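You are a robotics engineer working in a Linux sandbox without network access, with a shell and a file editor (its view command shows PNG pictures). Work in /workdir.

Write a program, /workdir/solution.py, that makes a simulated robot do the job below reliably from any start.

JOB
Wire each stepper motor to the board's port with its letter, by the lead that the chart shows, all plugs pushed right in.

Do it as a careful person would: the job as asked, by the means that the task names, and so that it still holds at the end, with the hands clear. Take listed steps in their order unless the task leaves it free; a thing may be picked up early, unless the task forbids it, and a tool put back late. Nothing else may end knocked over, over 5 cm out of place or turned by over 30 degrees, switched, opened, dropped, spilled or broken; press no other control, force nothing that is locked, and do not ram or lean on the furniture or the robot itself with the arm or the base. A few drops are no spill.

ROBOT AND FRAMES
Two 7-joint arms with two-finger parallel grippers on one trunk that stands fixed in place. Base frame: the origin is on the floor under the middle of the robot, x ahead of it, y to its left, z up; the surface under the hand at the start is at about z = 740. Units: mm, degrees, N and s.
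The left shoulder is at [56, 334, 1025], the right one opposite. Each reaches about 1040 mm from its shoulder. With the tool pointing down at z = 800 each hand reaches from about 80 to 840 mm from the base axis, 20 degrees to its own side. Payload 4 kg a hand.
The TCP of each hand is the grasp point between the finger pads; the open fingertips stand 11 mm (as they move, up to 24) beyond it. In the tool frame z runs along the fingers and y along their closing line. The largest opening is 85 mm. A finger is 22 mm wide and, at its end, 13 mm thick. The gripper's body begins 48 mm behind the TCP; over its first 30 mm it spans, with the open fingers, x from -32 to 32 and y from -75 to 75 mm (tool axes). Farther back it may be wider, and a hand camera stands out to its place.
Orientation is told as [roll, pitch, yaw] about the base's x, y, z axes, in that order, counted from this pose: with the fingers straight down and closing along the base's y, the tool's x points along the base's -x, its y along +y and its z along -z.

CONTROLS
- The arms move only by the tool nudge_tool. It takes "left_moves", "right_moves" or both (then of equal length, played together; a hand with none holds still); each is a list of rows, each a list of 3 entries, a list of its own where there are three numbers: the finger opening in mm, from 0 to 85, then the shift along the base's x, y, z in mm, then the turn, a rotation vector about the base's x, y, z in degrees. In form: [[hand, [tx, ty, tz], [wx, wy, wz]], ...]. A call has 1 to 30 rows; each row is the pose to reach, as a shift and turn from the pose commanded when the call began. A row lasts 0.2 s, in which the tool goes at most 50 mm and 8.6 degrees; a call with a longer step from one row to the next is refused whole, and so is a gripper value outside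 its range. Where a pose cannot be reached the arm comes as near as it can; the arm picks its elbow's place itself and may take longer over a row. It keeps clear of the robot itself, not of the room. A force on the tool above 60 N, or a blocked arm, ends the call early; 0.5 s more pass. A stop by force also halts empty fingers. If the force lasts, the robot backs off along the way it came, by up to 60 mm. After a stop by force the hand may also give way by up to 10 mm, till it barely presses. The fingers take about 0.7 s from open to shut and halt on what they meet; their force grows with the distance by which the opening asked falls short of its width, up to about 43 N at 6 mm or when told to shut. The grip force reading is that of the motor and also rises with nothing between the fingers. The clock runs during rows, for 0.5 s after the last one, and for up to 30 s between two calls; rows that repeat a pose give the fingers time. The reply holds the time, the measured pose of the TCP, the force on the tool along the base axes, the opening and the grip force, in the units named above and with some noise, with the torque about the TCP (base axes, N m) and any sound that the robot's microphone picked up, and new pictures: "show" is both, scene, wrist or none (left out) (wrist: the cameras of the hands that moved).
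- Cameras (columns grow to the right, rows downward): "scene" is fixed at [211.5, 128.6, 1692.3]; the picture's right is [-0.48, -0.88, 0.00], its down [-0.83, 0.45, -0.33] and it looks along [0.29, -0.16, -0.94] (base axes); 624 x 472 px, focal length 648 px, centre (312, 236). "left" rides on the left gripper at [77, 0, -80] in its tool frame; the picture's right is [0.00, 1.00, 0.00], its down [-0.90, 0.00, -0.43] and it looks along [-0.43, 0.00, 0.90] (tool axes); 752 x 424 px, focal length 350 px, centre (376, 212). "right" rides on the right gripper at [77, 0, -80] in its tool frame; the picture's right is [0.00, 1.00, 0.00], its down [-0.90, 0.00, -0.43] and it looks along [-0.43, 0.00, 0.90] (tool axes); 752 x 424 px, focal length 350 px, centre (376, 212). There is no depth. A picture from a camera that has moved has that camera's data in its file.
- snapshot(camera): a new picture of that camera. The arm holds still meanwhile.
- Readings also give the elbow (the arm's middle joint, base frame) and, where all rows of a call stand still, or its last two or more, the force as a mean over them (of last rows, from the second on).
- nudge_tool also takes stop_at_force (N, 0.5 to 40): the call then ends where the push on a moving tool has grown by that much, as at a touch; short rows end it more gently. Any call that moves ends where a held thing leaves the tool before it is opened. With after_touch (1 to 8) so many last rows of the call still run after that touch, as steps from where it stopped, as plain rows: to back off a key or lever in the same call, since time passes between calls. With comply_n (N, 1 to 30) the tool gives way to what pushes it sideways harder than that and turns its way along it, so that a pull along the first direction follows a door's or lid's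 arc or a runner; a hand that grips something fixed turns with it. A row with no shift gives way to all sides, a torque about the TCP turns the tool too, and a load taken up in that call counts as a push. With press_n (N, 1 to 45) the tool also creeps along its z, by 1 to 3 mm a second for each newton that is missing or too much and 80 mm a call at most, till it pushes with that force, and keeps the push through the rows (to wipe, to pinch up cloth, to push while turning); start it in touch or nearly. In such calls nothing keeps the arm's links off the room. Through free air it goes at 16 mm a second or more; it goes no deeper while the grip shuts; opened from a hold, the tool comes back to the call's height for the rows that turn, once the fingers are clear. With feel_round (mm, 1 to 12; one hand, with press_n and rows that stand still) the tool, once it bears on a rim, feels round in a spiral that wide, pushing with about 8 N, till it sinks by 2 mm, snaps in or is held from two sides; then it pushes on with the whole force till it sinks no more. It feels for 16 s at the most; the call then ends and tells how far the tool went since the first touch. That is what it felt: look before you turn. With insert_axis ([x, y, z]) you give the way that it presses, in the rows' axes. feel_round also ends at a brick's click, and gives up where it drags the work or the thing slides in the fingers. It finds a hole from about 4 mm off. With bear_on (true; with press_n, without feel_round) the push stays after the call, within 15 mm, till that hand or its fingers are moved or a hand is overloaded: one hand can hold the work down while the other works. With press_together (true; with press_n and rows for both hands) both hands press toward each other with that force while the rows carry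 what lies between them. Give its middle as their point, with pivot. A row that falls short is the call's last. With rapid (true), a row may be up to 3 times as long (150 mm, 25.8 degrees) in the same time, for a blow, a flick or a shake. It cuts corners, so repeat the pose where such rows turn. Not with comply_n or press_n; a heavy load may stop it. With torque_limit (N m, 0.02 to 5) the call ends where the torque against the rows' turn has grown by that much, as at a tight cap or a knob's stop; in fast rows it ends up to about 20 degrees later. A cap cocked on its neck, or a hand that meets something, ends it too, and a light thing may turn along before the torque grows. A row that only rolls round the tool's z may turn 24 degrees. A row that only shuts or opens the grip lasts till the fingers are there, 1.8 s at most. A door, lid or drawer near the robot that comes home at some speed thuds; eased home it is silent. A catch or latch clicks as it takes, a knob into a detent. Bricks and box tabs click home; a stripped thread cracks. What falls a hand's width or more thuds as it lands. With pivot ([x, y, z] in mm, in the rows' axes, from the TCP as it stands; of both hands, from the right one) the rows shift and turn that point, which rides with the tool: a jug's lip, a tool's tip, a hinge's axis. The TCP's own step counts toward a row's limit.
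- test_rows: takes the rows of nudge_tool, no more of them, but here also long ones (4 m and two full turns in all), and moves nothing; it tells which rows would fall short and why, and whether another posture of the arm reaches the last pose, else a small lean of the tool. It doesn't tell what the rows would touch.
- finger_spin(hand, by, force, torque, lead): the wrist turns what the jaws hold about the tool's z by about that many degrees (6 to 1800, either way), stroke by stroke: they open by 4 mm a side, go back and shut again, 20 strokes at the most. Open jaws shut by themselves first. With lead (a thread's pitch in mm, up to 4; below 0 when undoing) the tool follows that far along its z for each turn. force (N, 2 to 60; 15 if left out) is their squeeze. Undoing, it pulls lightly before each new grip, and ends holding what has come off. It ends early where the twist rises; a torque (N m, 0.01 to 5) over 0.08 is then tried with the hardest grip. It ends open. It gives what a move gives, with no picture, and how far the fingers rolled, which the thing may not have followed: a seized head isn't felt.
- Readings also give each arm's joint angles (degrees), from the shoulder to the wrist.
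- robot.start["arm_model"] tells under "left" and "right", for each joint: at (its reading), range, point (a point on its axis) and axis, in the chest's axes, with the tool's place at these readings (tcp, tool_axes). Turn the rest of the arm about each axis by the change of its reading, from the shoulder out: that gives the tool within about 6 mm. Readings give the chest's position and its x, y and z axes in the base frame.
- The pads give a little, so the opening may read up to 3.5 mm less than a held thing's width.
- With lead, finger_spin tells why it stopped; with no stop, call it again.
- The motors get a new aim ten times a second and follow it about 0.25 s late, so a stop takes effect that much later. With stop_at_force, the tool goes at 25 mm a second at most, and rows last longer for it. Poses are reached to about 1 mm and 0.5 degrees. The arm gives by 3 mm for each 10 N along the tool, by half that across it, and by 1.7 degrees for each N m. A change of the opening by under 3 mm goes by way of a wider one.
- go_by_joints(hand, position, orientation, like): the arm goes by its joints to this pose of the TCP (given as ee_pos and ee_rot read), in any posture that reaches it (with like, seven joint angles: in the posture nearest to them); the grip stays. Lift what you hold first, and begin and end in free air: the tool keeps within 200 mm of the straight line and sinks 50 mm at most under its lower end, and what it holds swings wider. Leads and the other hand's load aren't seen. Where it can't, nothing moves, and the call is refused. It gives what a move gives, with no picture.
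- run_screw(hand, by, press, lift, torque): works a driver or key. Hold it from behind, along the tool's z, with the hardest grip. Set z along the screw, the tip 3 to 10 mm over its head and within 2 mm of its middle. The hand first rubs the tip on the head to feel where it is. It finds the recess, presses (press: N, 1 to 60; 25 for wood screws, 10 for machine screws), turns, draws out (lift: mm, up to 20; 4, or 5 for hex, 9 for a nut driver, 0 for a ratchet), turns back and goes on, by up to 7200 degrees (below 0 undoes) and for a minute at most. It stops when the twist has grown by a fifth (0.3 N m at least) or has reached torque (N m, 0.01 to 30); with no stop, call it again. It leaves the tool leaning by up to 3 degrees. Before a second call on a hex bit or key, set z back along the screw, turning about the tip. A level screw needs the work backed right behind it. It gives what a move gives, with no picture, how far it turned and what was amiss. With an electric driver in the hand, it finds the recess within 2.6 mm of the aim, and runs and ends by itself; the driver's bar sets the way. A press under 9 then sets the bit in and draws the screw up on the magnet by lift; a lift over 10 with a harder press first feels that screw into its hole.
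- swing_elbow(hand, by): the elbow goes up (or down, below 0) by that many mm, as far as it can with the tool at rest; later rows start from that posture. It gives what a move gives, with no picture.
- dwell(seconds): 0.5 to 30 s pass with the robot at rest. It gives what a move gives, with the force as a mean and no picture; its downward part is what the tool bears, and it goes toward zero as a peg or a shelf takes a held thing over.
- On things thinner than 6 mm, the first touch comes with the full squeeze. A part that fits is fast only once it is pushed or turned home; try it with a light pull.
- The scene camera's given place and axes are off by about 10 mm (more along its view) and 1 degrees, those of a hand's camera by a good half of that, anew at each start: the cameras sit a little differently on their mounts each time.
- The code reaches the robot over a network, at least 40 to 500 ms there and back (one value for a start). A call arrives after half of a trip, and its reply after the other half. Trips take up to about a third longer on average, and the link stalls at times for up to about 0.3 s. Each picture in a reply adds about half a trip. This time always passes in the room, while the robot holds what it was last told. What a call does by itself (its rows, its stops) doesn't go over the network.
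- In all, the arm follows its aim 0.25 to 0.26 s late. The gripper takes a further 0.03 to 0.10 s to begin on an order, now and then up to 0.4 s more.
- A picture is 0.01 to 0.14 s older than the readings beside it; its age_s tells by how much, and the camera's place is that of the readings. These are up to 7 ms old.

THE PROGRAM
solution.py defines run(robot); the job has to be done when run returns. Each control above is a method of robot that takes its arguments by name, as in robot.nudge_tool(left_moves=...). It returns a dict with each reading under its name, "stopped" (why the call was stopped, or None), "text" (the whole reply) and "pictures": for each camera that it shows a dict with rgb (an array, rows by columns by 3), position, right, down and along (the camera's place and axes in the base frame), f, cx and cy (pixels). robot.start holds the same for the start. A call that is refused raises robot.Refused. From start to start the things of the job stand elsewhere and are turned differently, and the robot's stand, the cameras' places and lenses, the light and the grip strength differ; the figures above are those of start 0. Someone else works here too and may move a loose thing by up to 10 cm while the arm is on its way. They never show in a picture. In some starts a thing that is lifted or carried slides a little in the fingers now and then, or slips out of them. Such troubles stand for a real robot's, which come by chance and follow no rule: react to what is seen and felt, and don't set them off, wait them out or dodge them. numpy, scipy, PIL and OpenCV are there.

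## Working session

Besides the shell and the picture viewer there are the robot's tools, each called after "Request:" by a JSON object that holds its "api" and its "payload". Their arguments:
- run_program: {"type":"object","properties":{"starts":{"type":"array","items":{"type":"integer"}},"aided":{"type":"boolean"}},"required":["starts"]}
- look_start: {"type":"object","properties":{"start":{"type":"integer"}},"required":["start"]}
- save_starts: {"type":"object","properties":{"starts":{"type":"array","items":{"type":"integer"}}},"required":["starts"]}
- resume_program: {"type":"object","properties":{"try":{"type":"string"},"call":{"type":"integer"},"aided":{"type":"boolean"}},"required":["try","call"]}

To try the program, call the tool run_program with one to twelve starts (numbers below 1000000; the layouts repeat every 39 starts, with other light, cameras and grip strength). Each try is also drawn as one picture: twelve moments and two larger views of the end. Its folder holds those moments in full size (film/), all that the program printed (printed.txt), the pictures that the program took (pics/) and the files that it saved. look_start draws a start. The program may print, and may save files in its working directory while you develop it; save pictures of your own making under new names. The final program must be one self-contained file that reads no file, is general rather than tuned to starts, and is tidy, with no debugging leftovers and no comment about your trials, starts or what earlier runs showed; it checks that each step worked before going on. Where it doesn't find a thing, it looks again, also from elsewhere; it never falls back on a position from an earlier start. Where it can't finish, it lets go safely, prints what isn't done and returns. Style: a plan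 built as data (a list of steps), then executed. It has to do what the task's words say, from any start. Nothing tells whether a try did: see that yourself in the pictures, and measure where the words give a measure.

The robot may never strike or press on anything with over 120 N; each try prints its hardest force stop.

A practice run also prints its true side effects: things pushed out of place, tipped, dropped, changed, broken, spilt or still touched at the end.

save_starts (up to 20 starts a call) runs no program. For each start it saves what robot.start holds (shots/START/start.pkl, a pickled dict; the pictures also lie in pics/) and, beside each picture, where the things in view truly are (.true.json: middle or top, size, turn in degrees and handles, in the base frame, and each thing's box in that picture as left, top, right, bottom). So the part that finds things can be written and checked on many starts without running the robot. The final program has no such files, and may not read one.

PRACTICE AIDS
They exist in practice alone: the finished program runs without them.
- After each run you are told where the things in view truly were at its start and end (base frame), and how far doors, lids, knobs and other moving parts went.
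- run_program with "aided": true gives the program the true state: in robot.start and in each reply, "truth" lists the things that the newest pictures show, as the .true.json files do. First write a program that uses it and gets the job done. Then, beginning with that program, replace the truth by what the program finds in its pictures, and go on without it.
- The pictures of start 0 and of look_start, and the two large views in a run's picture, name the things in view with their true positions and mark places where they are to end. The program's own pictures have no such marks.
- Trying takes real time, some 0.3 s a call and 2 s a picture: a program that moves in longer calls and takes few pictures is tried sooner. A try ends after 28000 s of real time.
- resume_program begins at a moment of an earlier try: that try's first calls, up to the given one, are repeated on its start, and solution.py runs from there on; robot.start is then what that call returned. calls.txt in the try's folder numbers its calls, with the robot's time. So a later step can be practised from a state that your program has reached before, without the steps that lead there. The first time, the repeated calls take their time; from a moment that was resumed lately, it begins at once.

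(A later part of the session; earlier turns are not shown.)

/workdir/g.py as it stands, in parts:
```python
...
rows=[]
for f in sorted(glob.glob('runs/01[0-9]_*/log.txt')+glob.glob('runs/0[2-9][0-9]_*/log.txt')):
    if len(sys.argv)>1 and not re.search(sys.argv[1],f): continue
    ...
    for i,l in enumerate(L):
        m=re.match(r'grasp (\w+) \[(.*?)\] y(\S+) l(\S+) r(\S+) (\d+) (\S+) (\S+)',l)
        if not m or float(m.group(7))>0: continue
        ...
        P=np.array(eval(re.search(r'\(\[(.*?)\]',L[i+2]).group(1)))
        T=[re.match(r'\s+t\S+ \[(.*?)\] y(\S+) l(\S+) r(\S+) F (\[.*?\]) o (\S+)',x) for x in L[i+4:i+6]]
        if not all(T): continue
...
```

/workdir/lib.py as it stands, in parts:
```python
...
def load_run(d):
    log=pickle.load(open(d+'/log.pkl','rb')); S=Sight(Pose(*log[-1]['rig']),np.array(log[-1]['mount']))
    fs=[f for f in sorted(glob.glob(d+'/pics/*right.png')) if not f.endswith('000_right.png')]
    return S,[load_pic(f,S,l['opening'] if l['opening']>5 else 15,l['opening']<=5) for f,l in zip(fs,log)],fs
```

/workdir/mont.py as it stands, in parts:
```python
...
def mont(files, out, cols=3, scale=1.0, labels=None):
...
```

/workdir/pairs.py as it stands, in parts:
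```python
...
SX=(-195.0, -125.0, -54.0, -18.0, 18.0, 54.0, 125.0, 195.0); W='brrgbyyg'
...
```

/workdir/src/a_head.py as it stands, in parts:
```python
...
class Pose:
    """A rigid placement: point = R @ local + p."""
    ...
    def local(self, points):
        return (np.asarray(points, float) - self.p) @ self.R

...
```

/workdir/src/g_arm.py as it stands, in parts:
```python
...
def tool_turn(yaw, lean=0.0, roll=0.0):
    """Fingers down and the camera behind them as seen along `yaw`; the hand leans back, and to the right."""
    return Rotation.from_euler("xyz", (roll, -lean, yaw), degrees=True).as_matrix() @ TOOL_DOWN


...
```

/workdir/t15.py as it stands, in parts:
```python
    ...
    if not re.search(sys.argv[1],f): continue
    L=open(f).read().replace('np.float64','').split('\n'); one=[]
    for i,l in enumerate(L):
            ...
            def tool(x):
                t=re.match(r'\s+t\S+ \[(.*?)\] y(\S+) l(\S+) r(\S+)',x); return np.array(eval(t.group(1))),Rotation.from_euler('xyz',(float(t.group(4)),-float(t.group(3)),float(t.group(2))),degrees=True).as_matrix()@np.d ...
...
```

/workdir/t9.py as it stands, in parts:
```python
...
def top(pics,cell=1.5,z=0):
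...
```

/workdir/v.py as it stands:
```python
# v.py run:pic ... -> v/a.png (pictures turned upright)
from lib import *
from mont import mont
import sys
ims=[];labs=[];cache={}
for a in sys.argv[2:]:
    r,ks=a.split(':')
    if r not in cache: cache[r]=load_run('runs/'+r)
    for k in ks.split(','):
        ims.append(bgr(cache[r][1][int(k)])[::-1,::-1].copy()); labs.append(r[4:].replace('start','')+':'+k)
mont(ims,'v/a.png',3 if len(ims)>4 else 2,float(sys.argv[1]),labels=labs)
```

```bash
cd /workdir; cat > t16.py <<'E'
import pickle,numpy as np,cv2
exec(open('pairs.py').read().split("for s,side,h,a,b,yaw,o,f in sorted")[0])
im=np.full((620,1300,3),255,np.uint8)
I=lambda p,s,side:(int((side*(p[0]-SX[s])+230)*2),int(-p[1]*2+20))
cv2.line(im,(0,257*2+20),(1300,257*2+20),(0,0,0),1)
cv2.circle(im,(460,140),580,(200,200,200),1); cv2.circle(im,(460,140),4,(0,0,0),-1)
for s,side,h,a,b,yaw,o,f in rows:
    c=(0,0,255) if b[1]<a[1]-8 else (255,0,0)
    cv2.arrowedLine(im,I(a,s,side),I(b,s,side),c,1,cv2.LINE_AA,0,6/max(1,np.linalg.norm(a-b)*2))
    if b[1]<a[1]-8: cv2.line(im,I(h,s,side),I(a,s,side),(200,200,255),1); cv2.circle(im,I(h,s,side),3,c,-1)
cv2.imwrite('v/a.png',im); print(len(rows))
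E
python3 t16.py
```

```text
114
```

View /workdir/v/a.png

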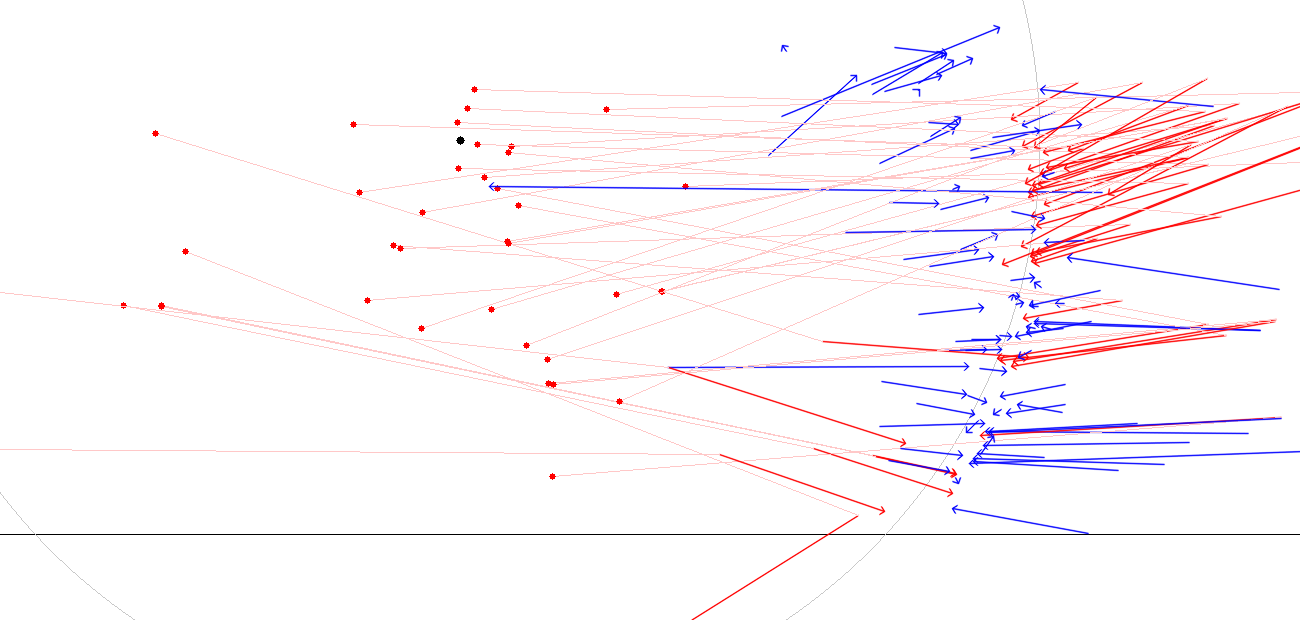

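```bash
cd /workdir; cat > t17.py <<'E'
from lib import *
import re,sys
def overlap(tool,plug):
    out=[]
    for side in(-1,1):
        pts=plug(list(itertools.product(np.arange(-11.5,12),(side*7.5,),np.arange(-6,6.1))))
        q=tool.local(pts); out.append(int(((abs(q[:,0])<11)&(q[:,2]<24.3)).sum()))
    return min(out)
rows=[]
for f in sorted(glob.glob('runs/01[0-9]_*/log.txt')+glob.glob('runs/0[2-9][0-9]_*/log.txt')):
    if len(sys.argv)>1 and not re.search(sys.argv[1],f): continue
    L=open(f).read().replace('np.float64','').split('\n')
    for i,l in enumerate(L):
        m=re.match(r'grasp (\w+) \[(.*?)\] y(\S+) l(\S+) r(\S+) (\d+) (\S+) (\S+)',l)
        if not m or float(m.group(7))>0: continue
        if not L[i+2].startswith('closer') or 'SETBACK' in L[i+3]: continue
        P,A=eval(re.search(r'(\(\[.*\]\))',L[i+2]).group(1)); plug=Pose(P,Rotation.from_euler('xyz',A,degrees=True).as_matrix())
        T=[re.match(r'\s+t\S+ \[(.*?)\] y(\S+) l(\S+) r(\S+) F (\[.*?\]) o (\S+)',x) for x in L[i+3:i+9]]
        T=[t for t in T if t]; k=next((k for k,t in enumerate(T) if float(t.group(6))<18.5),None)
        if k is None: continue
        t=T[k]; tool=Pose(eval(t.group(1)),tool_turn(float(t.group(2)),float(t.group(3)),float(t.group(4))))
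        rows.append((overlap(tool,plug),float(t.group(6)),round(float(m.group(4))),round(float(m.group(5))),f[5:-8].replace('start',''),P[2]))
rows.sort()
print(len(rows))
for r in rows:
    if r[0]<125 or not 14<r[1]<16: print(*r,end=' | ')
print(np.percentile([r[0] for r in rows],[10,25,50,75]))
E
python3 t17.py; python3 v.py 0.8 014_start61:24,25,26,28,29,30
```

```text
250
0 0.0 0 -16 012_16 5.5 | 0 0.0 0 -9 012_36 6.6 | 0 0.0 0 16 012_36 6.2 | 0 0.0 0 16 012_36 6.7 | 0 0.0 24 9 014_46 6.4 | 0 0.0 24 9 014_46 7.0 | 0 0.0 34 9 014_46 6.5 | 0 0.0 34 9 014_46 6.6 | 0 0.1 0 -22 012_16 5.9 | 0 0.1 0 -9 012_36 7.1 | 0 0.2 34 9 014_46 6.6 | 0 12.6 10 0 010_18 7.4 | 0 12.8 10 0 010_18 7.5 | 0 12.8 22 0 012_32 8.7 | 0 13.0 0 0 012_32 7.5 | 0 13.1 0 0 011_18 8.0 | 0 13.1 0 0 012_32 7.9 | 0 13.2 0 0 012_18 8.0 | 0 13.2 0 0 012_6 7.3 | 0 13.2 22 0 012_32 8.2 | 0 13.3 0 0 012_32 8.0 | 0 14.0 10 -16 010_18 7.1 | 6 0.0 0 9 012_32 7.0 | 12 15.1 24 9 014_42 7.6 | 20 0.1 0 9 012_6 6.9 | 20 15.3 8 -9 010_18 7.3 | 24 15.1 16 -9 010_12 8.6 | 27 15.0 24 0 014_43 6.7 | 29 15.3 16 -9 012_32 8.3 | 32 15.3 24 0 014_40 6.7 | 34 15.7 10 16 012_16 6.4 | 35 15.9 16 9 010_6 8.6 | 47 15.3 24 -9 012_24 6.4 | 52 15.1 8 9 012_35 7.3 | 54 15.5 8 9 014_43 6.5 | 55 16.0 24 9 012_6 6.6 | 60 15.1 0 -9 014_61 6.8 | 62 15.6 16 -9 012_21 7.0 | 65 14.7 34 0 014_73 6.7 | 84 15.6 0 -9 012_24 6.6 | 84 15.6 16 -9 014_44 6.7 | 90 15.0 8 0 014_40 6.4 | 94 15.3 16 0 014_39 6.6 | 96 15.3 8 0 010_28 6.1 | 101 15.5 16 9 010_28 7.1 | 103 15.4 8 9 010_9 6.5 | 114 15.7 0 9 010_14 7.2 | 116 14.9 8 0 010_28 6.3 | 118 15.2 8 0 014_55 7.1 | 122 15.2 8 0 014_73 6.5 | 127 16.0 8 9 012_21 7.0 | 259 12.8 0 0 012_32 8.1 | [ 20.   140.25 183.   204.  ]
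```

View /workdir/v/a.png

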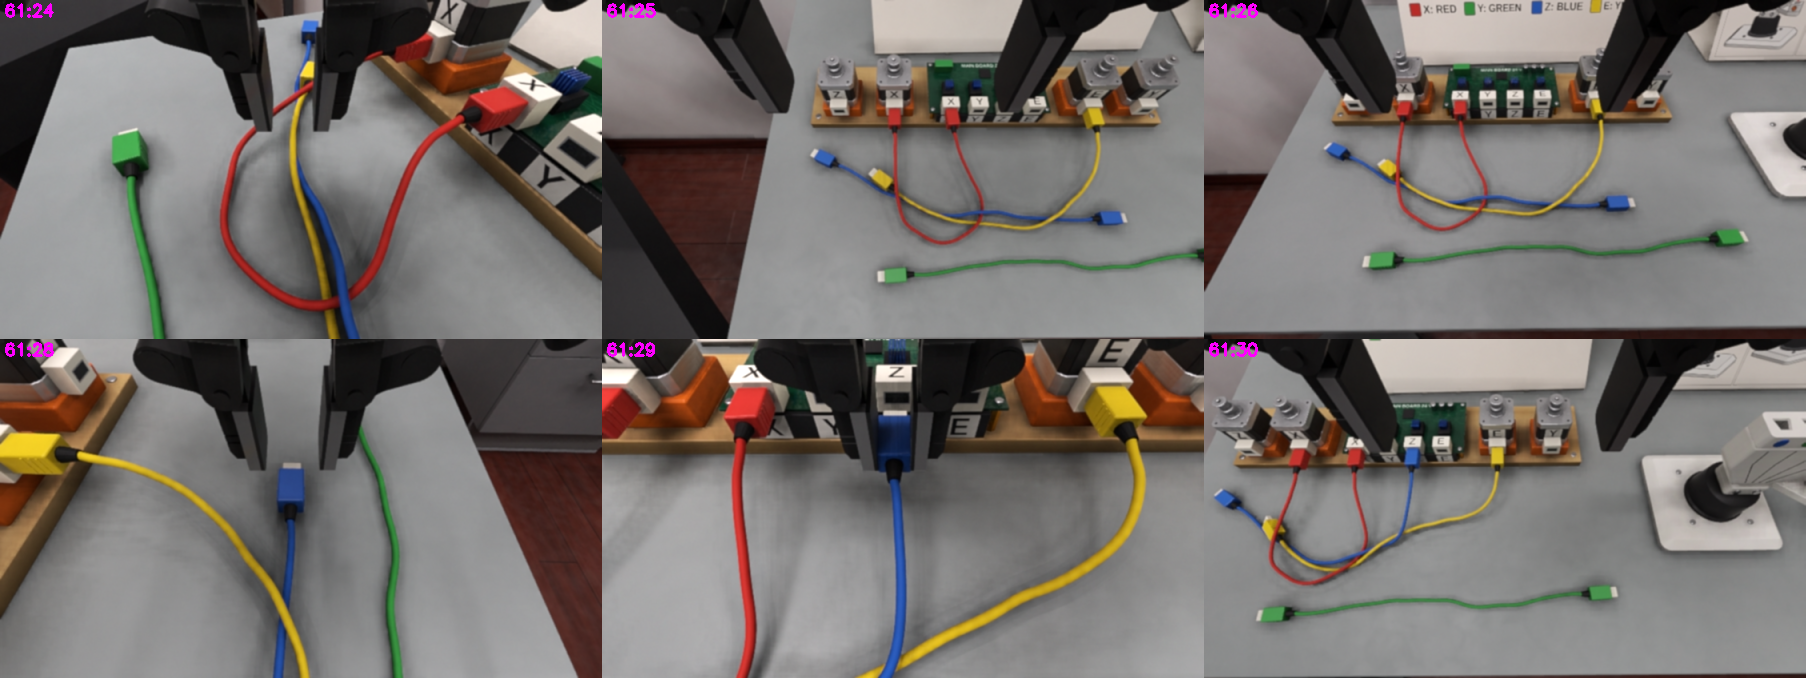

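```bash
cd /workdir; cat > t18.py <<'E'
# top views of every survey of a run: t18.py RUN [from to]
from t9 import *
import re
def surveys(d):
    out=[];pic=-1;step='';L=open('runs/'+d+'/log.txt').read().split('\n');prev=''
    for l in L:
        m=re.search(r'PIC(\d+)',l)
        if m: pic=int(m.group(1))
        if l.startswith('STEP') and 'survey' not in l: step=l[5:9]+l[-3:-2]
        if l.startswith('STEP survey'): first=pic+1
        if l.startswith('   seen') and not prev.startswith('   seen'): out.append((first,step))
        prev=l
    return out
if __name__=='__main__':
    ims=[];labs=[]
    for a in sys.argv[1:]:
        d,*ks=a.split(':'); S,P,fs=load_run('runs/'+d); V=surveys(d)
        for k,s in ([V[int(i)] for i in ks[0].split(',')] if ks else V):
            ims.append(top(P[k:k+3],2.0,8)); labs.append(f'{d[9:]} {k} {s}')
    mont(ims,'v/a.png',4,1.0,labels=labs)
E
python3 t18.py 014_start42:0,2,5,7,9,10 014_start74:0,1,3,5,7,9
```

```text
Traceback (most recent call last):
  File "/workdir/t18.py", line 18, in <module>
    for k,s in ([V[int(i)] for i in ks[0].split(',')] if ks else V):
                 ~^^^^^^^^
IndexError: list index out of range
```

View /workdir/v/a.png

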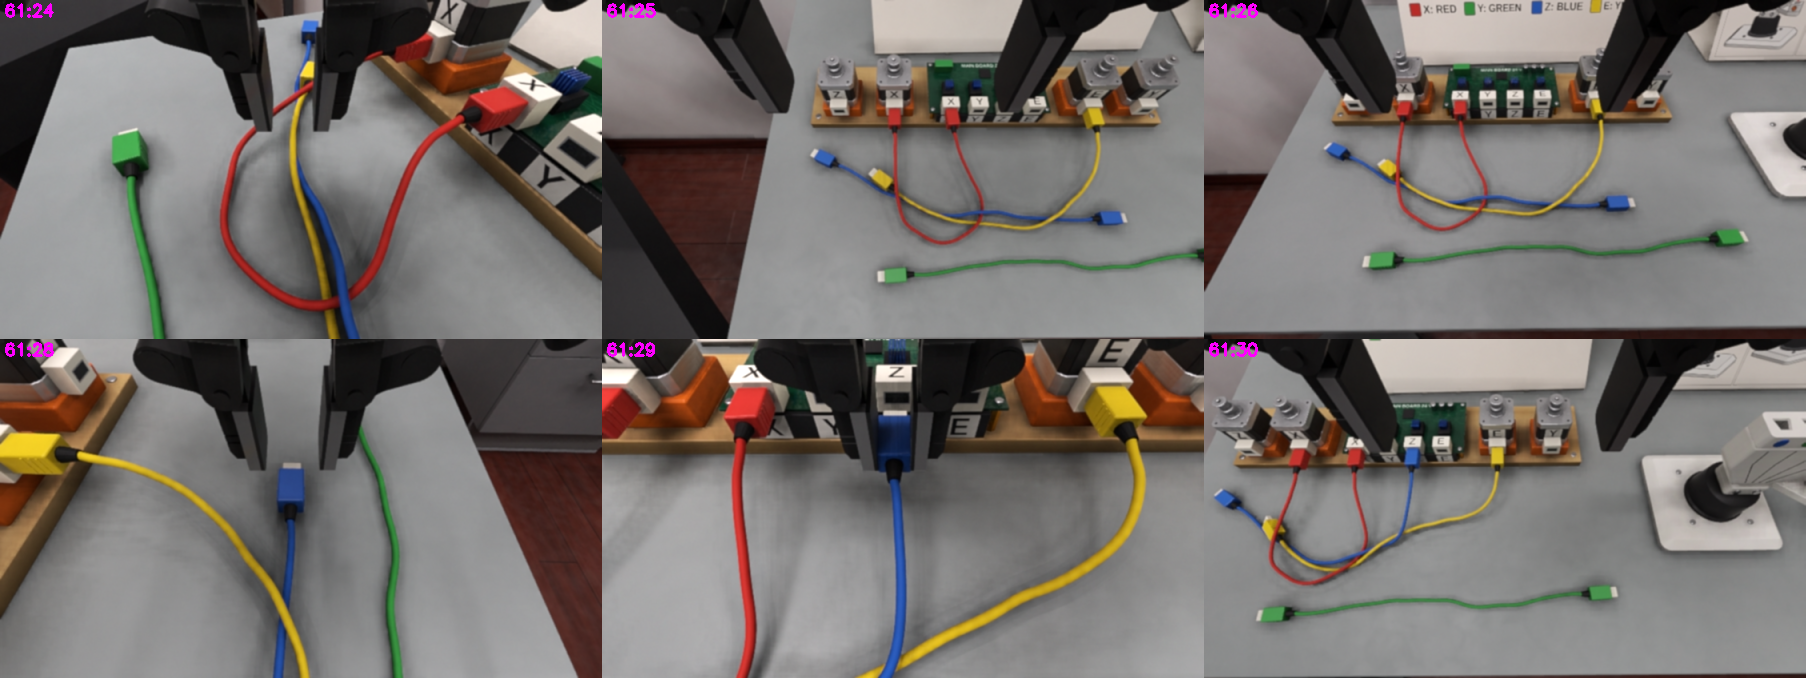

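```bash
cd /workdir; python3 t18.py 014_start42:0,2,4,5,7,-1 014_start74:0,1,3,5,7,-1
```

```text
(no output)
```

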